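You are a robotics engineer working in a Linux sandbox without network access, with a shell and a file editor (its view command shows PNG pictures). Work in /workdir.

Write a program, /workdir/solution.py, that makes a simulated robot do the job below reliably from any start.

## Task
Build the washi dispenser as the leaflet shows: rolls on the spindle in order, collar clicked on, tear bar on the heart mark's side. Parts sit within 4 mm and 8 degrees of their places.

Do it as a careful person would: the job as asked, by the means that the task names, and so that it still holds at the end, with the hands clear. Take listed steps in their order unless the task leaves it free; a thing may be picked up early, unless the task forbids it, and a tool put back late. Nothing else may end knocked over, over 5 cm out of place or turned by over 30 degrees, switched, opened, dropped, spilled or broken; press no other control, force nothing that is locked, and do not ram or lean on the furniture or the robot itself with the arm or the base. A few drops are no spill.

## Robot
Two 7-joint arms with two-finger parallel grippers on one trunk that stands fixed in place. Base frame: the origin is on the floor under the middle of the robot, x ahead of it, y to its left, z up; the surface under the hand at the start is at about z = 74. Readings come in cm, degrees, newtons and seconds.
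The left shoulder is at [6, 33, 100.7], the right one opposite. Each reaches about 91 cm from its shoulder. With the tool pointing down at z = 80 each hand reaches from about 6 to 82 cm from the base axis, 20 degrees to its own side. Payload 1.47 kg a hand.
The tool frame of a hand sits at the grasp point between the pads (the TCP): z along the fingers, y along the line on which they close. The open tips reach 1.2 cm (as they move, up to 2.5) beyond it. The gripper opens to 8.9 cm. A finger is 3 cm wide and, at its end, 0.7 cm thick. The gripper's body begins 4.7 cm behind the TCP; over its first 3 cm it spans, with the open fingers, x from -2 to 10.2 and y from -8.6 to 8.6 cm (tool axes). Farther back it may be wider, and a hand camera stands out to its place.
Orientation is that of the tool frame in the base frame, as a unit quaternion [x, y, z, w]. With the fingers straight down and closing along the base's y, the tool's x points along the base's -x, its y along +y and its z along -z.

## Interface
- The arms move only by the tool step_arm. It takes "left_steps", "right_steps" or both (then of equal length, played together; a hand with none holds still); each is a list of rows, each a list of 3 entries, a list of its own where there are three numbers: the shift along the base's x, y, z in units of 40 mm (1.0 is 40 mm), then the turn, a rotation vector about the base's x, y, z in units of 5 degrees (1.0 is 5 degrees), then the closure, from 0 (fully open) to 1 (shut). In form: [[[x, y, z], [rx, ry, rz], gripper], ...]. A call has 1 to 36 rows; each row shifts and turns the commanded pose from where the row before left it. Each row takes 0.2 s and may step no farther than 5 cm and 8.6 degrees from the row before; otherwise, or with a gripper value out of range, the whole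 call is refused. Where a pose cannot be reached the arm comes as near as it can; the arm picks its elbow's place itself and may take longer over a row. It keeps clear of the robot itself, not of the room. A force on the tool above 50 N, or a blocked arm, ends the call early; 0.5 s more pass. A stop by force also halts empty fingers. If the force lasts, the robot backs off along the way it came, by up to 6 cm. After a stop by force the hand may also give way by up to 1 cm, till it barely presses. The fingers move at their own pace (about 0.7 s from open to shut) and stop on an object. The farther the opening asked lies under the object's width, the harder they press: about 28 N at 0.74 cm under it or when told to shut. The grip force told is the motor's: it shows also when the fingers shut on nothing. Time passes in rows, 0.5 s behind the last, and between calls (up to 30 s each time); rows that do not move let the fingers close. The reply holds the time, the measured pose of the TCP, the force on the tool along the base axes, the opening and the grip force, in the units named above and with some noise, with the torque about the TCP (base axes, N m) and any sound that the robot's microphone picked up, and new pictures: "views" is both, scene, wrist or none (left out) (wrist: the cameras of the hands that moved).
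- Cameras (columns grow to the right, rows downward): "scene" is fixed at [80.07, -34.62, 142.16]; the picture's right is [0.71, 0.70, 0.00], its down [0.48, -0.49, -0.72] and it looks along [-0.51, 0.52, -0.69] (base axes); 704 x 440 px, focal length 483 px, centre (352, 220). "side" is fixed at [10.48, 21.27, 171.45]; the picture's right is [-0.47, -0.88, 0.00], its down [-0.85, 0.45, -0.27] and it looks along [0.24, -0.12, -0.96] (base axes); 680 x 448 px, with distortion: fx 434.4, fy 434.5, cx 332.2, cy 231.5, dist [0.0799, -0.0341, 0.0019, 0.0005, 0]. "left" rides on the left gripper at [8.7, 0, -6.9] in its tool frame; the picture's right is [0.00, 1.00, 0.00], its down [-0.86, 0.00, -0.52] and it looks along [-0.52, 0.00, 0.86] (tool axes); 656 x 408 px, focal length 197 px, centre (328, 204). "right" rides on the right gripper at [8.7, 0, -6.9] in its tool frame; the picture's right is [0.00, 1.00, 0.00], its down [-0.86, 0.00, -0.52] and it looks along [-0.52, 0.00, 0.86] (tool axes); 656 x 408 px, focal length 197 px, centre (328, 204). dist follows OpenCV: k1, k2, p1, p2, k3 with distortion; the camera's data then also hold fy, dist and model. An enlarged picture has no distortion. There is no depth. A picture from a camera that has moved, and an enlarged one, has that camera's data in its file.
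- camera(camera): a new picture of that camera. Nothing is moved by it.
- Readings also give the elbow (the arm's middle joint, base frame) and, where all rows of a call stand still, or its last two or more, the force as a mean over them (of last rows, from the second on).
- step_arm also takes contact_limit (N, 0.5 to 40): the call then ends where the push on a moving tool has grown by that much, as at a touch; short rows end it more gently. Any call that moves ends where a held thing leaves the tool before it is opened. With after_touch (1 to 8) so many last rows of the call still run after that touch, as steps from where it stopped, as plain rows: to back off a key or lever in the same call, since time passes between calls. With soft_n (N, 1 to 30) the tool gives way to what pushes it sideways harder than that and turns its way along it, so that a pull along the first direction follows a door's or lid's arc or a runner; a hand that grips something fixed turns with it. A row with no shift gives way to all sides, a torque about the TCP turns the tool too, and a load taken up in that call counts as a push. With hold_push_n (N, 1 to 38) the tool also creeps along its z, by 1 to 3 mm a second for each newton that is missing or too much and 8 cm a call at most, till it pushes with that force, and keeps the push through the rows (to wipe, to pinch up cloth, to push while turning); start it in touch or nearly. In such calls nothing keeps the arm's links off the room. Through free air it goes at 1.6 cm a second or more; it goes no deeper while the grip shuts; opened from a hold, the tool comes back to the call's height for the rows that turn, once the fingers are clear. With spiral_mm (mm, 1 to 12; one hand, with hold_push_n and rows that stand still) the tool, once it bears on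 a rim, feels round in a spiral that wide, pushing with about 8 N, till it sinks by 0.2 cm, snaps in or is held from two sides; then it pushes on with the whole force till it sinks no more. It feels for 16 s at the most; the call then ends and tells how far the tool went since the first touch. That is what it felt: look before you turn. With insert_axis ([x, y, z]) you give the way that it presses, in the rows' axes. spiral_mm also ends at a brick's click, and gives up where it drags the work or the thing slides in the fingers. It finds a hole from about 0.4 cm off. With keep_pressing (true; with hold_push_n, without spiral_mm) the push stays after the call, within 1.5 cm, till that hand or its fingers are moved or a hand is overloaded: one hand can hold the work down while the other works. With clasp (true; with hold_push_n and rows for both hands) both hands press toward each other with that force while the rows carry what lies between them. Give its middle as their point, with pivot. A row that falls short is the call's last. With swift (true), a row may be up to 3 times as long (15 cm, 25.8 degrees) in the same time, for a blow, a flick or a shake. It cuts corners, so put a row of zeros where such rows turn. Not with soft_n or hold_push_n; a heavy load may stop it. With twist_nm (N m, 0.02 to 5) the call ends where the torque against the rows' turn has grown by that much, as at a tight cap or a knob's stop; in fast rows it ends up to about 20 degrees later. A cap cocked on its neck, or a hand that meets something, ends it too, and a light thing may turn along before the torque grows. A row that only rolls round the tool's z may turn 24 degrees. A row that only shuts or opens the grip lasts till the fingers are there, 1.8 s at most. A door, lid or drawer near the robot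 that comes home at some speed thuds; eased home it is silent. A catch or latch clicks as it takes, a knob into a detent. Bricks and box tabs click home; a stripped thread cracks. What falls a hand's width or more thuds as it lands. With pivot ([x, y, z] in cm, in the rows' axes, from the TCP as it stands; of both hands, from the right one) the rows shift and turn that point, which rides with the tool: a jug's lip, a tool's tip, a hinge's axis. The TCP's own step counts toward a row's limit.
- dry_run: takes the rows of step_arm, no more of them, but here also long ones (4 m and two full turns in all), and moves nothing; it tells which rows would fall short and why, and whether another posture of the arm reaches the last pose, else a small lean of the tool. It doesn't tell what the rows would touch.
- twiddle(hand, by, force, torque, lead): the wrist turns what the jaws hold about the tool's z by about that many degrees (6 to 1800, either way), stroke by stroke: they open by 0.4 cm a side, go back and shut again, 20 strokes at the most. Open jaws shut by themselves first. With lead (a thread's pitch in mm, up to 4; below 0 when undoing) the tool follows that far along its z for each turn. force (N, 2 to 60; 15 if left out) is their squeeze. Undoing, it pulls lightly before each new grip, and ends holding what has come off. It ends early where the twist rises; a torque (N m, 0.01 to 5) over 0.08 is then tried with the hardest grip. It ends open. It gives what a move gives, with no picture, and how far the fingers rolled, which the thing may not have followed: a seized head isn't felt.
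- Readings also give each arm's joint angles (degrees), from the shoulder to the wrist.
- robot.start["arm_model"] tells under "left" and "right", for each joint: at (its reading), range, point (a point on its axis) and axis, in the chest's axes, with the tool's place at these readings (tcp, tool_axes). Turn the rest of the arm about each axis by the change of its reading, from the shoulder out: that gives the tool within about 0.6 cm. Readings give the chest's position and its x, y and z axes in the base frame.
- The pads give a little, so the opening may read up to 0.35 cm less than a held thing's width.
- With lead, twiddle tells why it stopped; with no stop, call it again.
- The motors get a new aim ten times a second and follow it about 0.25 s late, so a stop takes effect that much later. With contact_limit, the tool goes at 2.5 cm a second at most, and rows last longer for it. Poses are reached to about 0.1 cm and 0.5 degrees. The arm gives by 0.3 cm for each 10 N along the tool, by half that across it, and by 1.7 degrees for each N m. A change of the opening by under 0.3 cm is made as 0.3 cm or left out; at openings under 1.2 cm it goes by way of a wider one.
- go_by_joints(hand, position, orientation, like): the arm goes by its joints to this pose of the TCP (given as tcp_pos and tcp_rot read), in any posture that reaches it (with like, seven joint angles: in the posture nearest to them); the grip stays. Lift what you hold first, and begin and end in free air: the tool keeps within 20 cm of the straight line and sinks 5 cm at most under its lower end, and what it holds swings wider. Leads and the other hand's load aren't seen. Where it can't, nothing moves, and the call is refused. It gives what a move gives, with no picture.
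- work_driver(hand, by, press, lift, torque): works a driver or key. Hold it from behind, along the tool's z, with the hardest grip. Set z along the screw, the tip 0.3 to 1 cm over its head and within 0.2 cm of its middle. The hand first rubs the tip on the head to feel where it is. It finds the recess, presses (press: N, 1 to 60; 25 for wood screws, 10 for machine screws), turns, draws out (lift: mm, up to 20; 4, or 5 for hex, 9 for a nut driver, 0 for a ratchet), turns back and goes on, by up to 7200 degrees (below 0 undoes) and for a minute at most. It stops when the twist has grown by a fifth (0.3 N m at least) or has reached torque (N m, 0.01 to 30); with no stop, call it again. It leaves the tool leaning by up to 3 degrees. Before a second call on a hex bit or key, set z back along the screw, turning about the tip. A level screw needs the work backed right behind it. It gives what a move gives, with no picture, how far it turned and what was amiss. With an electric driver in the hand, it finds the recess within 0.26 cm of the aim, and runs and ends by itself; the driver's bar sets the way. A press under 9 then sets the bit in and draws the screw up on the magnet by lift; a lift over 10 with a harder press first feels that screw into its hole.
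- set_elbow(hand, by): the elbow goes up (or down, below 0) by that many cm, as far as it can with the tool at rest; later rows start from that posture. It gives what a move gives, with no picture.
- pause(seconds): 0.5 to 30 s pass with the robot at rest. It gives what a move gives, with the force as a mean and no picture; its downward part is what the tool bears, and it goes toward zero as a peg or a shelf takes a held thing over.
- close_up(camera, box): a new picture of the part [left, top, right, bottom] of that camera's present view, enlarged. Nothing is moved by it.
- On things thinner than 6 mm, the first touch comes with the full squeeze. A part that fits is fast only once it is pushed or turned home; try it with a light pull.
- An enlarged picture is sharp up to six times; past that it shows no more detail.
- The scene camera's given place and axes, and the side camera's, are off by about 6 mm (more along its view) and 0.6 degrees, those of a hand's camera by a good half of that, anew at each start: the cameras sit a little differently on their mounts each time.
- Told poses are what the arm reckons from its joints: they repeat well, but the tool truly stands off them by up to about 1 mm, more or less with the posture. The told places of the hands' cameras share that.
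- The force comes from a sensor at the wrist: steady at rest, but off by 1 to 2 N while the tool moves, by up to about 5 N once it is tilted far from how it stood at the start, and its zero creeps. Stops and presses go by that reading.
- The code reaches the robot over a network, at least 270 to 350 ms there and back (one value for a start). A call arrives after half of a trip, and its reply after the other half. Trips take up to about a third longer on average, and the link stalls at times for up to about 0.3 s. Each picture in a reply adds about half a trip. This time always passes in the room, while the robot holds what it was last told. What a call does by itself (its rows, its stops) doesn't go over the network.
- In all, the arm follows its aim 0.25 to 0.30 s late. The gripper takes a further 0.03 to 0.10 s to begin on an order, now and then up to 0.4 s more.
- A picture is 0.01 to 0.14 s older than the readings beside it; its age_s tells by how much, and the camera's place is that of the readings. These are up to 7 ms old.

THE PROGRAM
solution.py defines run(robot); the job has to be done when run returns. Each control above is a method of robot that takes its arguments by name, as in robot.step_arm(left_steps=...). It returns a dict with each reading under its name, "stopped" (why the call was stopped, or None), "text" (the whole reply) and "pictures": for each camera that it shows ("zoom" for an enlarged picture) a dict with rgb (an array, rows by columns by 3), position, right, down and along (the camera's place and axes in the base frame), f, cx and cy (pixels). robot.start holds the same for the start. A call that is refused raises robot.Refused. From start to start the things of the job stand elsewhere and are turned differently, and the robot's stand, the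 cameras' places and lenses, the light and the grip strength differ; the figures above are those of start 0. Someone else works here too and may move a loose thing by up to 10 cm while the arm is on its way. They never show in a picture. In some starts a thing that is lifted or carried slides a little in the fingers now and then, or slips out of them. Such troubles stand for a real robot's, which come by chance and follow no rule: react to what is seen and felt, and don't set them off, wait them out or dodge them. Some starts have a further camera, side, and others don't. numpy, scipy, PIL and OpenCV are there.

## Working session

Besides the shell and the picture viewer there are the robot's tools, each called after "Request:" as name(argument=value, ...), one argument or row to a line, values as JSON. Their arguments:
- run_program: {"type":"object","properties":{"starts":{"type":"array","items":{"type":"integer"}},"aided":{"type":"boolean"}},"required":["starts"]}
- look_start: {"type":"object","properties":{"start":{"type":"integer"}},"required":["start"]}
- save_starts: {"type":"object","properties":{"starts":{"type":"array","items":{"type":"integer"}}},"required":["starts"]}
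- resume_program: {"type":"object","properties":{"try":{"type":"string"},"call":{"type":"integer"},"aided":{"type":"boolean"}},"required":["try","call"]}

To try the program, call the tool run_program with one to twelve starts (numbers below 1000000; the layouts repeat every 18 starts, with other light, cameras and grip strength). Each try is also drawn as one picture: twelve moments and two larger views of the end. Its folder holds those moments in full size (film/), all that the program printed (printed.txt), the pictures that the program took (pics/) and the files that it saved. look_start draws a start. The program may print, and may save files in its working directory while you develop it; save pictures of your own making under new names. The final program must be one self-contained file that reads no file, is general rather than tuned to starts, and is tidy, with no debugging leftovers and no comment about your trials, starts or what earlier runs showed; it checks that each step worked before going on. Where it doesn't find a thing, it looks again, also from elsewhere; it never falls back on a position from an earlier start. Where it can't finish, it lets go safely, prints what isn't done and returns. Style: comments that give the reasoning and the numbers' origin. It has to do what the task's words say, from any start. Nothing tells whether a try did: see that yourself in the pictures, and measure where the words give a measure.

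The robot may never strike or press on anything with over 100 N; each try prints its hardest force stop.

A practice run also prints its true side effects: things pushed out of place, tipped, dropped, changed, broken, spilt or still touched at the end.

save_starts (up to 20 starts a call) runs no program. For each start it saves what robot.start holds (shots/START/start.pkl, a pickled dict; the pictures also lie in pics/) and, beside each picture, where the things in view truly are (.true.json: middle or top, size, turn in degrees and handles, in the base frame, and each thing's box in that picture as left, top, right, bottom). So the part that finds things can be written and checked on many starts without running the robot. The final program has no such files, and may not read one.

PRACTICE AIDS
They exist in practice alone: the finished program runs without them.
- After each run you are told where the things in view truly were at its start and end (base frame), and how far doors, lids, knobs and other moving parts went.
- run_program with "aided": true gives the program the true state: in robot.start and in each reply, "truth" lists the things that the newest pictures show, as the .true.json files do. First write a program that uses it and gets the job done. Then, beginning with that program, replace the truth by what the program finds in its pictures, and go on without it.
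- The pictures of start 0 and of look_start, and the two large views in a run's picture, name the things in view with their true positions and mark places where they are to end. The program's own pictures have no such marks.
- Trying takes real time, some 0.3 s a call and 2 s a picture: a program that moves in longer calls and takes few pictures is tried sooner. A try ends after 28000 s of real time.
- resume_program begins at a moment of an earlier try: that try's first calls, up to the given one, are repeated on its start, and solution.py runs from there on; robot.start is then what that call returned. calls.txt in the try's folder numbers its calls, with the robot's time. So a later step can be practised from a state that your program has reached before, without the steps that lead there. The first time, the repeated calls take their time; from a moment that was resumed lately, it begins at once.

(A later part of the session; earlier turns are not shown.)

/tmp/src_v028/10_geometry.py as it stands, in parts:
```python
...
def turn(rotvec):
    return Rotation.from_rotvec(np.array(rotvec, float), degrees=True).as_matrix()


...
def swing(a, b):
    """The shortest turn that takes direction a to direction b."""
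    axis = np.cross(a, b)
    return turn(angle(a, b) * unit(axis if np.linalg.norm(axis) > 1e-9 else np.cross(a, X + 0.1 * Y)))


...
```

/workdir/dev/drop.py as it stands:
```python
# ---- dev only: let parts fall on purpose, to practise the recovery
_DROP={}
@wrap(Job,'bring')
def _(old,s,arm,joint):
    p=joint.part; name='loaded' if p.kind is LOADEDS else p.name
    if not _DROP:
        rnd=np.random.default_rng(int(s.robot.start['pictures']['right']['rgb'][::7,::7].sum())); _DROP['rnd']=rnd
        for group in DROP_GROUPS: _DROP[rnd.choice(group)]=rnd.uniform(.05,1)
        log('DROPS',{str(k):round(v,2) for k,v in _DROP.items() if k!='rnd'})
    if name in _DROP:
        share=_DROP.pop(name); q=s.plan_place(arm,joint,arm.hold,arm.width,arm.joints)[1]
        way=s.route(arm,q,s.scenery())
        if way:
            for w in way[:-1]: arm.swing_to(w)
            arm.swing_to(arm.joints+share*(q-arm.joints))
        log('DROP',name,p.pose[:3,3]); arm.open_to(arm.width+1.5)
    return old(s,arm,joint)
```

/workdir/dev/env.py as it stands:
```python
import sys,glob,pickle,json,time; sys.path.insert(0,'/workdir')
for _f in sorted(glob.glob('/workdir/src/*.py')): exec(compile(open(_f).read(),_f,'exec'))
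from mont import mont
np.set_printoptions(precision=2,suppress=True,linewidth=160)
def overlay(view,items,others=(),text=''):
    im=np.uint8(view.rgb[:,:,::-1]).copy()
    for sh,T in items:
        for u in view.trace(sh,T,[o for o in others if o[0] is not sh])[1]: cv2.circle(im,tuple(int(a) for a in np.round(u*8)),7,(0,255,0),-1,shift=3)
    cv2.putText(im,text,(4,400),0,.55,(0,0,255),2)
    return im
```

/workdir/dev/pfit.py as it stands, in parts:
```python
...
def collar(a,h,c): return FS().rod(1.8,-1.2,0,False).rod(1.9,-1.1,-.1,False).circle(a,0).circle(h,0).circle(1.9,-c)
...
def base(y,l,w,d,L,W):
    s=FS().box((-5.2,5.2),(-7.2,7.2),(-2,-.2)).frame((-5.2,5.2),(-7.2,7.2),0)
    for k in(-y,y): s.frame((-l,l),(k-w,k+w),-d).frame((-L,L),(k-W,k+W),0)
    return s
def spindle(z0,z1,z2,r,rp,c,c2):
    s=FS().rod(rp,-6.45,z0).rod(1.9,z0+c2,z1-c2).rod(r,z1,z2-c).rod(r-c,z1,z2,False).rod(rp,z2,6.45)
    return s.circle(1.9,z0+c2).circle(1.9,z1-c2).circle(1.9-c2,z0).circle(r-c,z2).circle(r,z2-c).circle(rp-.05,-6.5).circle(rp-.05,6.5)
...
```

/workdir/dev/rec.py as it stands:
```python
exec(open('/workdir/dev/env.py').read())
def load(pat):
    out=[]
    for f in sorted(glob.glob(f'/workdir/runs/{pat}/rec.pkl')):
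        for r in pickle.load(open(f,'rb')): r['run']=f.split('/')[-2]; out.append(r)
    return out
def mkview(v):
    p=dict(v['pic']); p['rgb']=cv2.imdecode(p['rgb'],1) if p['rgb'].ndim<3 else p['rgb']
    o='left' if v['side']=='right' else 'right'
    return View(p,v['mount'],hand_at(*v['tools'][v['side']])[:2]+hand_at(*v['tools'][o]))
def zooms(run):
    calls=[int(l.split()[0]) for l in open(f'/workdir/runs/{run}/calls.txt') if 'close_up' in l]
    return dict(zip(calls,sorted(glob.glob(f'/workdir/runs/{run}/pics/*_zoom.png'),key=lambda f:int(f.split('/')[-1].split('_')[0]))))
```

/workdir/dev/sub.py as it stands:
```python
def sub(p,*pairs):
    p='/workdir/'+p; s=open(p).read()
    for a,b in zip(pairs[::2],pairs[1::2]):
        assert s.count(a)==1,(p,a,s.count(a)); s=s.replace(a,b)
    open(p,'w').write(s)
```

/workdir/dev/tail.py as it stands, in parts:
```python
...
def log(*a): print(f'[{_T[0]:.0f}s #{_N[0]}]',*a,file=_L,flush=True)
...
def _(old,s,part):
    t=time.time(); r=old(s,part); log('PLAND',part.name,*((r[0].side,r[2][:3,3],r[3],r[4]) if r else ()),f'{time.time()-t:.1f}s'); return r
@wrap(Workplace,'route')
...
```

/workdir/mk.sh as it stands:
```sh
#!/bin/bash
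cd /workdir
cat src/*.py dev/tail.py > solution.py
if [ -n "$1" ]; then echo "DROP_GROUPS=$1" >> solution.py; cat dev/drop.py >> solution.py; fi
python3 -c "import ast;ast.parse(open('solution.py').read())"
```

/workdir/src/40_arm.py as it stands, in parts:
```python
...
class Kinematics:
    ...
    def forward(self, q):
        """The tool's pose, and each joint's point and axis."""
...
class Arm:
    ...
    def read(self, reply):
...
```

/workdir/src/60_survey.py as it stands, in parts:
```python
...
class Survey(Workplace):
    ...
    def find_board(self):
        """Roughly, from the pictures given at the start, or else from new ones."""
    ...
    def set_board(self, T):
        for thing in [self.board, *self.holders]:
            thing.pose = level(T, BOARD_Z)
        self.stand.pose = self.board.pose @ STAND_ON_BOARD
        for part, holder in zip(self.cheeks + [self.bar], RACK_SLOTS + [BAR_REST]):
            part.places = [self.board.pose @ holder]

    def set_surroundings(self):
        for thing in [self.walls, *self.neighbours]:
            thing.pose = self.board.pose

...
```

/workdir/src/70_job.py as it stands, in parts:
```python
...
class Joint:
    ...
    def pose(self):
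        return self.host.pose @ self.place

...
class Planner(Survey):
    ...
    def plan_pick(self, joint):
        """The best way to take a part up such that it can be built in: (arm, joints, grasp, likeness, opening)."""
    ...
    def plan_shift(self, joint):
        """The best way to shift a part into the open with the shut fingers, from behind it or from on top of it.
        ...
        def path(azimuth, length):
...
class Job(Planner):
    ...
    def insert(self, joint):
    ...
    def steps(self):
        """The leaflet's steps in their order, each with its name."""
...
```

```bash
cd /workdir; sed -i "s/def _(old,s,part):\n    t=time.time(); r=old(s,part); log('PLAND'/X/" dev/tail.py; python3 - <<'E'
import sys; sys.path.insert(0,'dev')
from sub import sub
sub('dev/tail.py',"log('PLAND',part.name,","log('PLAND',part.part.name,")
E
cat > dev/t436.py <<'E'
exec(open('/workdir/dev/rec.py').read())
st=pickle.load(open('shots/4/start.pkl','rb'))
class Rb: start=st
job=Job(Rb); job.find_board(); job.set_board(pose((39.16,1.88,75),turn(.3*Z))); job.set_surroundings()
for a in job.arms: a.joints=a.rest; a.tool=a.kin.forward(a.rest)[0]
for p in job.cheeks+[job.bar]: p.pose=p.places[0]
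for p,xy in zip(job.rolls,[(28,-25.9),(36.1,-19.7),(52.4,-9.2),(32.8,-9.3),(23.9,-7.45)]): p.pose=pose((*xy,75.75))
job.collar.pose=pose((44.61,5.56,75.6)); job.base.pose=pose((34.25,2,77))
joint=job.steps()[1][1].args[0]
for c,ax in (((41.22,5.31,76.69),(-.06,1,-.06)),((41.27,.87,76.7),(-.1,.99,-.05)),((41.69,4.43,76.7),(-.24,.97,-.06))):
    job.spindle.pose=pose(c,swing(Z,np.array(ax)))
    t=time.time(); r=job.plan_pick(joint); print('pick',r and (r[0].side,r[2].width),time.time()-t)
    t=time.time(); r=job.plan_shift(joint); print('shift',r and (r[0].side,r[2][:3,3],r[3],r[4]),time.time()-t)
E
python3 dev/t436.py
```

```text
pick ('left', 0.8) 3.2402749061584473
shift ('right', array([41.22, -3.1 , 77.53]), array([ 0., 11.,  0.]), True) 12.778222560882568
pick None 2.8837084770202637
shift ('right', array([41.27,  9.27, 77.57]), array([ -0., -15.,   0.]), True) 6.927488565444946
pick None 2.82381272315979
shift ('left', array([43.87, -3.7 , 77.54]), array([-1.29,  4.83,  0.  ]), True) 12.823200702667236
```

```bash
cd /workdir; awk 'length>120{print FILENAME":"FNR": "length": "$0}' src/*.py; python3 dev/unused.py; ./mk.sh; rm -rf /tmp/src_v034; cp -r src /tmp/src_v034
```

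```text
def run
name by_edges
name by_edges
```

Request:
run_program(
  starts=[436,454,472,437,438,439,441,442,443,444,445,446],
)

```text
start 436: the program ran to its end; ended at 804 s after 400 calls; force stops 0; side effects: none; picture: runs/034_start436/film.png
truly, at the start (base frame, cm): dispenser cheek middle [30.2, 21.4, 78.7], turned -90.0 degrees; dispenser cheek middle [36.2, 21.4, 78.7], turned -90.0 degrees; tear bar middle [45.7, 21.0, 76.5], turned -90.0 degrees; roll spindle middle [41.2, 5.4, 76.7], turned 6.0 degrees; washi roll middle [27.9, -25.9, 75.8], turned 40.0 degrees; washi roll middle [36.0, -19.7, 75.8], turned 47.0 degrees; washi roll middle [52.3, -9.3, 75.8], turned 104.0 degrees; washi roll middle [32.7, -9.3, 75.8], turned 76.0 degrees; washi roll middle [23.7, -7.4, 75.7], turned -8.0 degrees; spindle collar middle [44.5, 5.5, 75.6], turned 20.0 degrees; dispenser kit board middle [39.2, 2.0, 75.4], turned -90.0 degrees; dispenser base middle [34.2, 2.0, 76.0], turned -90.0 degrees; folded teal t-shirt middle [58.2, -38.4, 77.0], turned -89.0 degrees; folded teal t-shirt middle [58.8, -37.8, 75.0], turned -91.0 degrees; dispenser leaflet middle [71.1, 7.2, 87.3], turned -100.0 degrees; yellow t-shirt middle [61.3, 43.3, 77.7], its own corners (two of the hem, then the upper outer ends) [[62.8, 38.5, 74.5], [56.8, 40.2, 74.6], [52.6, 43.1, 74.5], [62.6, 46.8, 74.6]], the middle of its top edge [56.8, 41.5, 79.1], 18% lying open
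truly, at the end (base frame, cm): dispenser cheek middle [34.3, 7.6, 79.0], turned 0.0 degrees; dispenser cheek middle [34.3, -3.6, 79.0], turned 0.0 degrees; tear bar middle [31.2, 1.9, 80.3], turned -90.0 degrees; roll spindle middle [35.6, 2.0, 81.0], turned -180.0 degrees; washi roll middle [35.6, 5.1, 81.0], turned 0.0 degrees; washi roll middle [35.6, 3.3, 81.0], turned -180.0 degrees; washi roll middle [35.6, 1.8, 81.0], turned -180.0 degrees; washi roll middle [35.6, 0.3, 81.0], turned -180.0 degrees; washi roll middle [35.6, -1.2, 81.0], turned 0.0 degrees; spindle collar middle [35.7, -2.6, 81.0], turned 0.0 degrees; folded teal t-shirt middle [58.2, -38.4, 77.0], turned -89.0 degrees; folded teal t-shirt middle [58.8, -37.8, 75.0], turned -91.0 degrees; yellow t-shirt middle [61.3, 43.3, 77.7], its own corners (two of the hem, then the upper outer ends) [[62.8, 38.5, 74.5], [56.8, 40.2, 74.6], [52.6, 43.1, 74.5], [62.6, 46.8, 74.6]], the middle of its top edge [56.8, 41.5, 79.1], 18% lying open
the fingers had no room at the spindle
The dispenser is built.

start 454: the program ran to its end; ended at 762 s after 375 calls; force stops 0; side effects: none; picture: runs/034_start454/film.png
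truly, at the start (base frame, cm): dispenser cheek middle [30.2, 21.4, 78.7], turned -90.0 degrees; dispenser cheek middle [36.2, 21.4, 78.7], turned -90.0 degrees; tear bar middle [45.7, 21.0, 76.5], turned -90.0 degrees; roll spindle middle [41.2, 5.4, 76.7], turned 6.0 degrees; washi roll middle [27.9, -25.9, 75.8], turned 40.0 degrees; washi roll middle [36.0, -19.7, 75.8], turned 47.0 degrees; washi roll middle [52.3, -9.3, 75.8], turned 104.0 degrees; washi roll middle [32.7, -9.3, 75.8], turned 76.0 degrees; washi roll middle [23.7, -7.4, 75.7], turned -8.0 degrees; spindle collar middle [44.5, 5.5, 75.6], turned 20.0 degrees; dispenser kit board middle [39.2, 2.0, 75.4], turned -90.0 degrees; dispenser base middle [34.2, 2.0, 76.0], turned -90.0 degrees; dispenser leaflet middle [71.1, 7.2, 87.3], turned -100.0 degrees; yellow t-shirt middle [61.3, 43.3, 77.7], its own corners (two of the hem, then the upper outer ends) [[62.8, 38.5, 74.5], [56.8, 40.2, 74.6], [52.6, 43.1, 74.5], [62.6, 46.8, 74.6]], the middle of its top edge [56.8, 41.5, 79.1], 18% lying open; t-shirt basket middle [60.2, 43.0, 77.2], turned 0.0 degrees; folded teal t-shirt middle [58.2, -38.4, 77.0], turned -89.0 degrees
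truly, at the end (base frame, cm): dispenser cheek middle [34.3, 7.5, 79.0], turned 0.0 degrees; dispenser cheek middle [34.3, -3.6, 79.0], turned 0.0 degrees; tear bar middle [31.2, 2.0, 80.3], turned -89.0 degrees; roll spindle middle [35.6, 1.9, 81.0], turned 1.0 degrees; washi roll middle [35.6, 5.0, 81.0], turned 1.0 degrees; washi roll middle [35.6, 3.3, 81.0], turned -179.0 degrees; washi roll middle [35.6, 1.8, 81.0], turned -179.0 degrees; washi roll middle [35.6, 0.2, 81.0], turned -179.0 degrees; washi roll middle [35.6, -1.3, 81.0], turned 1.0 degrees; spindle collar middle [35.6, -2.6, 81.0], turned 1.0 degrees; folded teal t-shirt middle [58.2, -38.4, 77.0], turned -89.0 degrees; folded teal t-shirt middle [58.8, -37.8, 75.0], turned -91.0 degrees; yellow t-shirt middle [61.3, 43.3, 77.7], its own corners (two of the hem, then the upper outer ends) [[62.8, 38.5, 74.5], [56.8, 40.2, 74.6], [52.6, 43.1, 74.5], [62.6, 46.8, 74.6]], the middle of its top edge [56.8, 41.5, 79.1], 18% lying open
The dispenser is built.

start 472: the program ran to its end; ended at 920 s after 463 calls; force stops 0; side effects: none; picture: runs/034_start472/film.png
truly, at the start (base frame, cm): dispenser cheek middle [30.2, 21.4, 78.7], turned -90.0 degrees; dispenser cheek middle [36.2, 21.4, 78.7], turned -90.0 degrees; tear bar middle [45.7, 21.0, 76.5], turned -90.0 degrees; roll spindle middle [41.2, 5.4, 76.7], turned 6.0 degrees; washi roll middle [27.9, -25.9, 75.8], turned 40.0 degrees; washi roll middle [36.0, -19.7, 75.8], turned 47.0 degrees; washi roll middle [52.3, -9.3, 75.8], turned 104.0 degrees; washi roll middle [32.7, -9.3, 75.8], turned 76.0 degrees; washi roll middle [23.7, -7.4, 75.7], turned -8.0 degrees; spindle collar middle [44.5, 5.5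, 75.6], turned 20.0 degrees; dispenser kit board middle [39.2, 2.0, 75.4], turned -90.0 degrees; yellow t-shirt middle [61.3, 43.3, 77.7], its own corners (two of the hem, then the upper outer ends) [[62.8, 38.5, 74.5], [56.8, 40.2, 74.6], [52.6, 43.1, 74.5], [62.6, 46.8, 74.6]], the middle of its top edge [56.8, 41.5, 79.1], 18% lying open; dispenser base middle [34.2, 2.0, 76.0], turned -90.0 degrees; folded teal t-shirt middle [58.2, -38.4, 77.0], turned -89.0 degrees; dispenser leaflet middle [71.1, 7.2, 87.3], turned -100.0 degrees; t-shirt basket middle [60.2, 43.0, 77.2], turned 0.0 degrees
truly, at the end (base frame, cm): dispenser cheek middle [34.3, 7.5, 79.0], turned 0.0 degrees; dispenser cheek middle [34.3, -3.6, 79.0], turned 0.0 degrees; tear bar middle [31.2, 2.0, 80.3], turned -91.0 degrees; roll spindle middle [35.6, 1.9, 81.0], turned 180.0 degrees; washi roll middle [35.6, 5.0, 81.0], turned 0.0 degrees; washi roll middle [35.6, 3.2, 81.0], turned 180.0 degrees; washi roll middle [35.6, 1.7, 81.0], turned 180.0 degrees; washi roll middle [35.5, 0.2, 81.0], turned 180.0 degrees; washi roll middle [35.6, -1.3, 81.0], turned 0.0 degrees; spindle collar middle [35.5, -2.6, 81.0], turned 0.0 degrees; folded teal t-shirt middle [58.2, -38.4, 77.0], turned -89.0 degrees; folded teal t-shirt middle [58.8, -37.8, 75.0], turned -91.0 degrees; yellow t-shirt middle [61.3, 43.3, 77.7], its own corners (two of the hem, then the upper outer ends) [[62.8, 38.5, 74.5], [56.8, 40.2, 74.6], [52.6, 43.1, 74.5], [62.6, 46.8, 74.6]], the middle of its top edge [56.8, 41.5, 79.1], 18% lying open
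the spindle has left the fingers
the orange roll isn't seen in its place
The dispenser is built.

start 437: the program ran to its end; ended at 782 s after 379 calls; force stops 0; side effects: none; picture: runs/034_start437/film.png
truly, at the start (base frame, cm): dispenser cheek middle [30.2, 21.4, 78.7], turned -90.0 degrees; dispenser cheek middle [36.2, 21.4, 78.7], turned -90.0 degrees; tear bar middle [45.7, 21.0, 76.5], turned -90.0 degrees; roll spindle middle [41.1, 16.6, 76.7], turned 176.0 degrees; washi roll middle [52.4, -18.2, 75.8], turned -170.0 degrees; washi roll middle [31.9, -22.7, 75.8], turned -17.0 degrees; washi roll middle [45.6, 2.4, 75.8], turned 179.0 degrees; washi roll middle [55.0, -11.2, 75.5], turned -24.0 degrees; washi roll middle [39.5, -10.1, 75.8], turned 78.0 degrees; spindle collar middle [26.2, -10.2, 75.6], turned -23.0 degrees; dispenser kit board middle [39.2, 2.0, 75.4], turned -90.0 degrees; dispenser base middle [34.2, 2.0, 76.0], turned -90.0 degrees; folded teal t-shirt middle [58.2, -38.4, 77.0], turned -89.0 degrees; folded teal t-shirt middle [58.8, -37.8, 75.0], turned -91.0 degrees; dispenser leaflet middle [72.9, 2.7, 87.3], turned -93.0 degrees; yellow t-shirt middle [61.3, 43.3, 77.7], its own corners (two of the hem, then the upper outer ends) [[62.8, 38.5, 74.5], [56.8, 40.2, 74.6], [52.6, 43.1, 74.5], [62.6, 46.8, 74.6]], the middle of its top edge [56.8, 41.5, 79.1], 18% lying open
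truly, at the end (base frame, cm): dispenser cheek middle [34.3, 7.5, 79.0], turned 0.0 degrees; dispenser cheek middle [34.3, -3.6, 79.0], turned 0.0 degrees; tear bar middle [31.2, 2.0, 80.3], turned -90.0 degrees; roll spindle middle [35.6, 2.0, 81.0], turned 180.0 degrees; washi roll middle [35.6, 5.2, 81.0], turned 180.0 degrees; washi roll middle [35.6, 3.4, 81.0], turned 0.0 degrees; washi roll middle [35.6, 1.9, 81.0], turned 180.0 degrees; washi roll middle [35.6, 0.4, 81.0], turned 0.0 degrees; washi roll middle [35.6, -1.2, 81.0], turned 180.0 degrees; spindle collar middle [35.6, -2.5, 81.0], turned 0.0 degrees; folded teal t-shirt middle [58.2, -38.4, 77.0], turned -89.0 degrees; folded teal t-shirt middle [58.8, -37.8, 75.0], turned -91.0 degrees; yellow t-shirt middle [61.3, 43.3, 77.7], its own corners (two of the hem, then the upper outer ends) [[62.8, 38.5, 74.5], [56.8, 40.2, 74.6], [52.6, 43.1, 74.5], [62.6, 46.8, 74.6]], the middle of its top edge [56.8, 41.5, 79.1], 18% lying open
The dispenser is built.

start 438: the program ran to its end; ended at 746 s after 372 calls; force stops 0; side effects: none; picture: runs/034_start438/film.png
truly, at the start (base frame, cm): dispenser cheek middle [35.2, 16.4, 78.7], turned -90.0 degrees; dispenser cheek middle [41.2, 16.4, 78.7], turned -90.0 degrees; tear bar middle [50.7, 16.0, 76.5], turned -90.0 degrees; roll spindle middle [57.1, -3.9, 76.5], turned -96.0 degrees; washi roll middle [31.2, -24.7, 75.8], turned 103.0 degrees; washi roll middle [52.9, -26.4, 75.8], turned -43.0 degrees; washi roll middle [28.4, -2.9, 75.5], turned 41.0 degrees; washi roll middle [55.5, -16.9, 75.8], turned 7.0 degrees; washi roll middle [48.3, -14.7, 75.8], turned -40.0 degrees; spindle collar middle [30.1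, 7.1, 75.6], turned 143.0 degrees; dispenser base middle [39.2, -3.0, 76.0], turned -90.0 degrees; dispenser kit board middle [44.2, -3.0, 75.4], turned -90.0 degrees; folded teal t-shirt middle [63.2, -43.4, 77.0], turned -89.0 degrees; folded teal t-shirt middle [63.8, -42.9, 75.0], turned -91.0 degrees; dispenser leaflet middle [77.3, -1.6, 87.3], turned -98.0 degrees; yellow t-shirt middle [66.4, 38.3, 77.7], its own corners (two of the hem, then the upper outer ends) [[67.8, 33.4, 74.5], [61.8, 35.2, 74.6], [57.7, 38.1, 74.5], [67.7, 41.8, 74.6]], the middle of its top edge [61.8, 36.5, 79.1], 18% lying open
truly, at the end (base frame, cm): dispenser cheek middle [39.2, 2.6, 79.0], turned 0.0 degrees; dispenser cheek middle [39.3, -8.5, 79.0], turned 0.0 degrees; tear bar middle [36.1, -2.9, 80.3], turned -90.0 degrees; roll spindle middle [40.6, -2.8, 81.0], turned 0.0 degrees; washi roll middle [40.6, 0.3, 81.0], turned -180.0 degrees; washi roll middle [40.6, -1.2, 81.0], turned -180.0 degrees; washi roll middle [40.6, -3.0, 81.0], turned -180.0 degrees; washi roll middle [40.6, -4.5, 81.0], turned 0.0 degrees; washi roll middle [40.6, -6.0, 81.0], turned 0.0 degrees; spindle collar middle [40.6, -7.4, 81.0], turned 0.0 degrees
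The dispenser is built.

start 439: the program ran to its end; ended at 4087 s after 1551 calls; force stops 0; side effects: none; picture: runs/034_start439/film.png
truly, at the start (base frame, cm): dispenser cheek middle [30.2, 16.4, 78.7], turned -90.0 degrees; dispenser cheek middle [36.2, 16.4, 78.7], turned -90.0 degrees; tear bar middle [45.7, 16.0, 76.5], turned -90.0 degrees; roll spindle middle [44.1, -3.5, 76.7], turned -41.0 degrees; washi roll middle [28.0, -28.3, 75.8], turned -4.0 degrees; washi roll middle [52.8, -15.0, 75.8], turned -93.0 degrees; washi roll middle [38.4, -27.1, 75.8], turned -134.0 degrees; washi roll middle [25.3, 0.7, 75.8], turned -80.0 degrees; washi roll middle [45.2, -17.0, 75.8], turned 130.0 degrees; spindle collar middle [23.9, -17.6, 75.5], turned -77.0 degrees; dispenser base middle [34.2, -3.0, 76.0], turned -90.0 degrees; dispenser kit board middle [39.2, -3.0, 75.4], turned -90.0 degrees; folded teal t-shirt middle [58.2, -43.4, 77.0], turned -89.0 degrees; folded teal t-shirt middle [58.8, -42.8, 75.0], turned -91.0 degrees; dispenser leaflet middle [73.4, -3.9, 87.3], turned -86.0 degrees
truly, at the end (base frame, cm): dispenser cheek middle [30.2, 16.4, 78.7], turned -90.0 degrees; dispenser cheek middle [45.3, 40.6, 77.7], turned 137.0 degrees; tear bar middle [45.7, 16.0, 76.5], turned -90.0 degrees; roll spindle middle [49.3, -8.4, 81.9], turned -27.0 degrees; washi roll middle [49.2, -8.4, 78.8], turned 90.0 degrees; washi roll middle [49.3, -8.4, 80.3], turned -75.0 degrees; washi roll middle [49.2, -8.4, 81.8], turned -150.0 degrees; washi roll middle [49.3, -8.4, 83.3], turned -74.0 degrees; washi roll middle [49.3, -8.4, 84.8], turned 130.0 degrees; spindle collar middle [49.3, -8.4, 86.5], turned -152.0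 degrees; folded teal t-shirt middle [58.2, -43.4, 77.0], turned -89.0 degrees; yellow t-shirt middle [61.4, 38.3, 77.7], its own corners (two of the hem, then the upper outer ends) [[62.8, 33.5, 74.5], [56.8, 35.2, 74.6], [52.7, 38.1, 74.5], [62.7, 41.8, 74.6]], the middle of its top edge [56.8, 36.5, 79.1], 18% lying open; t-shirt basket middle [60.2, 38.0, 77.2], turned 0.0 degrees; folded teal t-shirt middle [58.8, -42.8, 75.0], turned -91.0 degrees
the first cheek has left the fingers
the right hand was stopped 0.7 cm short
the fingers closed to 0.0 cm on the first cheek
the right hand was stopped 1.2 cm short
the right hand was stopped 2.0 cm short
the fingers closed to 0.0 cm on the first cheek
the right hand was stopped 1.9 cm short
the first cheek is no longer where it was
Not done: set the first cheek in; set the second cheek in; lay the spindle in the notches; set the tear bar in; check the dispenser

start 441: the program ran to its end; ended at 763 s after 377 calls; force stops 0; side effects: none; picture: runs/034_start441/film.png
truly, at the start (base frame, cm): dispenser cheek middle [40.2, 26.4, 78.7], turned -90.0 degrees; dispenser cheek middle [46.2, 26.4, 78.7], turned -90.0 degrees; tear bar middle [55.7, 26.0, 76.5], turned -90.0 degrees; roll spindle middle [56.0, 15.4, 76.7], turned -105.0 degrees; washi roll middle [37.2, -19.2, 75.8], turned -38.0 degrees; washi roll middle [63.9, -5.2, 75.8], turned -71.0 degrees; washi roll middle [34.4, 9.0, 75.8], turned 129.0 degrees; washi roll middle [34.3, -8.9, 75.8], turned -175.0 degrees; washi roll middle [56.6, 7.3, 75.8], turned 176.0 degrees; spindle collar middle [53.2, -8.9, 75.6], turned -112.0 degrees; dispenser base middle [44.2, 7.0, 76.0], turned -90.0 degrees; dispenser kit board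 middle [49.2, 7.0, 75.4], turned -90.0 degrees
truly, at the end (base frame, cm): dispenser cheek middle [44.3, 12.5, 79.0], turned 0.0 degrees; dispenser cheek middle [44.3, 1.4, 79.0], turned 0.0 degrees; tear bar middle [41.2, 6.9, 80.3], turned -90.0 degrees; roll spindle middle [45.6, 6.9, 81.0], turned -180.0 degrees; washi roll middle [45.6, 10.0, 81.0], turned 0.0 degrees; washi roll middle [45.6, 8.2, 81.0], turned 0.0 degrees; washi roll middle [45.6, 6.7, 81.0], turned 0.0 degrees; washi roll middle [45.7, 5.2, 81.0], turned -180.0 degrees; washi roll middle [45.6, 3.7, 81.0], turned -180.0 degrees; spindle collar middle [45.7, 2.3, 81.0], turned -180.0 degrees; dispenser base middle [44.2, 7.0, 76.0], turned -90.0 degrees
The dispenser is built.

start 442: the program ran to its end; ended at 857 s after 421 calls; force stops 0; side effects: none; picture: runs/034_start442/film.png
truly, at the start (base frame, cm): dispenser cheek middle [30.2, 16.4, 78.7], turned -90.0 degrees; dispenser cheek middle [36.2, 16.4, 78.7], turned -90.0 degrees; tear bar middle [45.7, 16.0, 76.5], turned -90.0 degrees; roll spindle middle [45.8, -18.4, 76.7], turned 173.0 degrees; washi roll middle [39.0, -17.6, 75.8], turned 38.0 degrees; washi roll middle [52.9, -21.5, 75.8], turned 12.0 degrees; washi roll middle [34.4, -26.0, 75.8], turned 73.0 degrees; washi roll middle [25.6, -13.3, 75.8], turned 0.0 degrees; washi roll middle [24.9, -6.2, 75.8], turned 107.0 degrees; spindle collar middle [46.1, 2.5, 75.6], turned -149.0 degrees; dispenser kit board middle [39.2, -3.0, 75.4], turned -90.0 degrees; dispenser base middle [34.2, -3.0, 76.0], turned -90.0 degrees; yellow t-shirt middle [61.3, 38.3, 77.7], its own corners (two of the hem, then the upper outer ends) [[62.8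, 33.5, 74.5], [56.8, 35.2, 74.6], [52.6, 38.1, 74.5], [62.6, 41.8, 74.6]], the middle of its top edge [56.8, 36.5, 79.1], 18% lying open; t-shirt basket middle [60.2, 38.0, 77.2], turned 0.0 degrees; dispenser leaflet middle [72.5, -4.9, 87.3], turned -102.0 degrees; folded teal t-shirt middle [58.2, -43.4, 77.0], turned -89.0 degrees
truly, at the end (base frame, cm): dispenser cheek middle [34.3, 2.6, 79.0], turned 0.0 degrees; dispenser cheek middle [34.4, -8.6, 79.0], turned 0.0 degrees; tear bar middle [31.3, -3.0, 80.3], turned -90.0 degrees; roll spindle middle [35.7, -2.9, 81.0], turned -180.0 degrees; washi roll middle [35.7, 0.3, 81.0], turned 0.0 degrees; washi roll middle [35.7, -1.2, 81.0], turned 0.0 degrees; washi roll middle [35.7, -3.0, 81.0], turned 0.0 degrees; washi roll middle [35.7, -4.5, 81.0], turned 0.0 degrees; washi roll middle [35.7, -6.0, 81.0], turned 0.0 degrees; spindle collar middle [35.7, -7.4, 81.0], turned -180.0 degrees; folded teal t-shirt middle [58.2, -43.4, 77.0], turned -89.0 degrees; yellow t-shirt middle [61.3, 38.3, 77.7], its own corners (two of the hem, then the upper outer ends) [[62.8, 33.5, 74.5], [56.8, 35.2, 74.6], [52.6, 38.1, 74.5], [62.6, 41.8, 74.6]], the middle of its top edge [56.8, 36.5, 79.1], 18% lying open; t-shirt basket middle [60.2, 38.0, 77.2], turned 0.0 degrees; folded teal t-shirt middle [58.8, -42.8, 75.0], turned -91.0 degrees
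the orange roll isn't seen in its place
The dispenser is built.

start 443: the program ran to its end; ended at 809 s after 403 calls; force stops 0; side effects: none; picture: runs/034_start443/film.png
truly, at the start (base frame, cm): dispenser cheek middle [30.2, 31.4, 78.7], turned -90.0 degrees; dispenser cheek middle [36.2, 31.4, 78.7], turned -90.0 degrees; tear bar middle [45.7, 31.0, 76.5], turned -90.0 degrees; roll spindle middle [45.3, 20.2, 76.7], turned 87.0 degrees; washi roll middle [34.3, -12.3, 75.8], turned -14.0 degrees; washi roll middle [54.6, -8.1, 75.7], turned -46.0 degrees; washi roll middle [42.0, -15.4, 75.8], turned 46.0 degrees; washi roll middle [24.9, -5.6, 75.8], turned 175.0 degrees; washi roll middle [39.6, 0.4, 75.8], turned 125.0 degrees; spindle collar middle [25.8, 10.4, 75.6], turned 3.0 degrees; folded teal t-shirt middle [58.2, -28.4, 77.0], turned -89.0 degrees; dispenser base middle [34.2, 12.0, 76.0], turned -90.0 degrees; folded teal t-shirt middle [58.8, -27.8, 75.0], turned -91.0 degrees; dispenser kit board middle [39.2, 12.0, 75.4], turned -90.0 degrees; dispenser leaflet middle [71.1, 12.1, 87.3], turned -83.0 degrees
truly, at the end (base frame, cm): dispenser cheek middle [34.3, 17.6, 79.0], turned 0.0 degrees; dispenser cheek middle [34.3, 6.5, 79.0], turned 0.0 degrees; tear bar middle [31.2, 12.0, 80.3], turned -90.0 degrees; roll spindle middle [35.7, 12.0, 81.0], turned 180.0 degrees; washi roll middle [35.7, 15.1, 81.0], turned 0.0 degrees; washi roll middle [35.7, 13.6, 81.0], turned 0.0 degrees; washi roll middle [35.7, 11.8, 81.0], turned 0.0 degrees; washi roll middle [35.7, 10.3, 81.0], turned 180.0 degrees; washi roll middle [35.7, 8.8, 81.0], turned 180.0 degrees; spindle collar middle [35.6, 7.5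, 81.0], turned 0.0 degrees; dispenser base middle [34.2, 12.0, 76.0], turned -90.0 degrees; dispenser kit board middle [39.2, 12.0, 75.4], turned -90.0 degrees; folded teal t-shirt middle [58.2, -28.4, 77.0], turned -89.0 degrees; folded teal t-shirt middle [58.8, -27.8, 75.0], turned -91.0 degrees
The dispenser is built.

start 444: the program ran to its end; ended at 787 s after 390 calls; force stops 0; side effects: none; picture: runs/034_start444/film.png
truly, at the start (base frame, cm): dispenser cheek middle [30.2, 31.4, 78.7], turned -90.0 degrees; dispenser cheek middle [36.2, 31.4, 78.7], turned -90.0 degrees; tear bar middle [45.7, 31.0, 76.5], turned -90.0 degrees; roll spindle middle [52.0, 26.5, 76.7], turned -166.0 degrees; washi roll middle [29.2, -11.5, 75.8], turned -90.0 degrees; washi roll middle [42.8, -12.4, 75.8], turned 77.0 degrees; washi roll middle [26.9, -3.4, 75.8], turned -40.0 degrees; washi roll middle [24.4, 13.1, 75.8], turned 0.0 degrees; washi roll middle [48.7, -0.6, 75.8], turned -128.0 degrees; spindle collar middle [49.6, 17.2, 75.6], turned 74.0 degrees; dispenser leaflet middle [68.9, 18.2, 87.3], turned -84.0 degrees; yellow t-shirt middle [61.4, 53.3, 77.7], its own corners (two of the hem, then the upper outer ends) [[62.8, 48.4, 74.5], [56.8, 50.2, 74.6], [52.7, 53.1, 74.5], [62.7, 56.8, 74.6]], the middle of its top edge [56.8, 51.5, 79.1], 18% lying open; dispenser kit board middle [39.2, 12.0, 75.4], turned -90.0 degrees; dispenser base middle [34.2, 12.0, 76.0], turned -90.0 degrees; t-shirt basket middle [60.2, 53.0, 77.2], turned 0.0 degrees; folded teal t-shirt middle [58.2, -28.4, 77.0], turned -89.0 degrees
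truly, at the end (base frame, cm): dispenser cheek middle [34.3, 17.6, 79.0], turned 0.0 degrees; dispenser cheek middle [34.3, 6.4, 79.0], turned 0.0 degrees; tear bar middle [31.2, 12.0, 80.3], turned -90.0 degrees; roll spindle middle [35.6, 12.0, 81.0], turned 180.0 degrees; washi roll middle [35.6, 15.1, 81.0], turned 0.0 degrees; washi roll middle [35.6, 13.3, 81.0], turned 179.0 degrees; washi roll middle [35.6, 11.8, 81.0], turned -1.0 degrees; washi roll middle [35.6, 10.3, 81.0], turned 179.0 degrees; washi roll middle [35.6, 8.8, 81.0], turned 0.0 degrees; spindle collar middle [35.6, 7.5, 81.0], turned 180.0 degrees; dispenser base middle [34.2, 12.0, 76.0], turned -90.0 degrees; dispenser kit board middle [39.2, 12.0, 75.4], turned -90.0 degrees; folded teal t-shirt middle [58.2, -28.4, 77.0], turned -89.0 degrees; folded teal t-shirt middle [58.8, -27.9, 75.0], turned -91.0 degrees
The dispenser is built.

start 445: the program ran to its end; ended at 731 s after 371 calls; force stops 0; side effects: none; picture: runs/034_start445/film.png
truly, at the start (base frame, cm): dispenser cheek middle [30.2, 11.4, 78.7], turned -90.0 degrees; dispenser cheek middle [36.2, 11.4, 78.7], turned -90.0 degrees; tear bar middle [45.7, 11.0, 76.5], turned -90.0 degrees; roll spindle middle [36.3, -28.6, 76.7], turned -68.0 degrees; washi roll middle [25.4, -23.5, 75.8], turned 119.0 degrees; washi roll middle [23.8, -12.6, 75.7], turned -127.0 degrees; washi roll middle [44.6, -21.5, 75.8], turned -38.0 degrees; washi roll middle [24.5, 4.3, 75.8], turned 51.0 degrees; washi roll middle [52.7, -22.5, 75.8], turned -101.0 degrees; spindle collar middle [48.9, -6.7, 75.6], turned -33.0 degrees; dispenser kit board middle [39.2, -8.0, 75.4], turned -90.0 degrees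; dispenser base middle [34.2, -8.0, 76.0], turned -90.0 degrees; yellow t-shirt middle [61.3, 33.3, 77.7], its own corners (two of the hem, then the upper outer ends) [[62.8, 28.5, 74.5], [56.8, 30.2, 74.6], [52.6, 33.1, 74.5], [62.6, 36.8, 74.6]], the middle of its top edge [56.8, 31.5, 79.1], 18% lying open; t-shirt basket middle [60.2, 33.0, 77.2], turned 0.0 degrees; dispenser leaflet middle [72.4, -10.3, 87.3], turned -91.0 degrees; folded teal t-shirt middle [58.2, -48.4, 77.0], turned -89.0 degrees
truly, at the end (base frame, cm): dispenser cheek middle [34.3, -2.4, 79.0], turned 0.0 degrees; dispenser cheek middle [34.4, -13.5, 79.0], turned 0.0 degrees; tear bar middle [31.3, -8.0, 80.3], turned -90.0 degrees; roll spindle middle [35.7, -8.0, 81.0], turned 0.0 degrees; washi roll middle [35.6, -4.8, 81.0], turned 0.0 degrees; washi roll middle [35.7, -6.5, 81.0], turned -177.0 degrees; washi roll middle [35.7, -8.1, 81.0], turned 1.0 degrees; washi roll middle [35.7, -9.6, 81.0], turned 1.0 degrees; washi roll middle [35.7, -11.2, 81.0], turned -180.0 degrees; spindle collar middle [35.7, -12.5, 81.0], turned 0.0 degrees; dispenser base middle [34.2, -8.0, 76.0], turned -90.0 degrees; yellow t-shirt middle [61.3, 33.3, 77.7], its own corners (two of the hem, then the upper outer ends) [[62.8, 28.5, 74.5], [56.8, 30.2, 74.6], [52.6, 33.1, 74.5], [62.6, 36.8, 74.6]], the middle of its top edge [56.8, 31.5, 79.1], 18% lying open; t-shirt basket middle [60.2, 33.0, 77.2], turned 0.0 degrees; dispenser kit board middle [39.2, -8.0, 75.4], turned -90.0 degrees; folded teal t-shirt middle [58.2, -48.4, 77.0], turned -89.0 degrees
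The dispenser is built.

start 446: the program ran to its end; ended at 802 s after 389 calls; force stops 0; side effects: none; picture: runs/034_start446/film.png
truly, at the start (base frame, cm): dispenser cheek middle [30.2, 31.4, 78.7], turned -90.0 degrees; dispenser cheek middle [36.2, 31.4, 78.7], turned -90.0 degrees; tear bar middle [45.7, 31.0, 76.5], turned -90.0 degrees; roll spindle middle [42.6, -11.8, 76.7], turned 47.0 degrees; washi roll middle [30.9, -0.7, 75.8], turned -97.0 degrees; washi roll middle [52.9, -6.1, 75.8], turned 172.0 degrees; washi roll middle [53.6, 0.3, 75.8], turned 85.0 degrees; washi roll middle [23.2, -3.4, 75.5], turned 81.0 degrees; washi roll middle [52.5, 21.6, 75.8], turned -151.0 degrees; spindle collar middle [42.6, -1.8, 75.6], turned 16.0 degrees; yellow t-shirt middle [61.4, 53.3, 77.7], its own corners (two of the hem, then the upper outer ends) [[62.8, 48.4, 74.5], [56.8, 50.2, 74.6], [52.7, 53.1, 74.5], [62.7, 56.8, 74.6]], the middle of its top edge [56.8, 51.5, 79.1], 18% lying open; t-shirt basket middle [60.2, 53.0, 77.2], turned 0.0 degrees; dispenser leaflet middle [71.7, 14.1, 87.3], turned -93.0 degrees; dispenser base middle [34.2, 12.0, 76.0], turned -90.0 degrees; dispenser kit board middle [39.2, 12.0, 75.4], turned -90.0 degrees; folded teal t-shirt middle [58.2, -28.4, 77.0], turned -89.0 degrees
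truly, at the end (base frame, cm): dispenser cheek middle [34.3, 17.5, 79.0], turned 0.0 degrees; dispenser cheek middle [34.2, 6.4, 79.0], turned 0.0 degrees; tear bar middle [31.1, 12.0, 80.3], turned -90.0 degrees; roll spindle middle [35.5, 12.0, 81.0], turned 180.0 degrees; washi roll middle [35.6, 15.1, 81.0], turned 0.0 degrees; washi roll middle [35.5, 13.3, 81.0], turned 179.0 degrees; washi roll middle [35.5, 11.8, 81.0], turned 180.0 degrees; washi roll middle [35.5, 10.3, 81.0], turned 180.0 degrees; washi roll middle [35.5, 8.8, 81.0], turned 180.0 degrees; spindle collar middle [35.5, 7.5, 81.0], turned 0.0 degrees; dispenser base middle [34.2, 12.0, 76.0], turned -90.0 degrees; dispenser kit board middle [39.2, 12.0, 75.4], turned -90.0 degrees; folded teal t-shirt middle [58.2, -28.4, 77.0], turned -89.0 degrees; folded teal t-shirt middle [58.8, -27.9, 75.0], turned -91.0 degrees
The dispenser is built.
```

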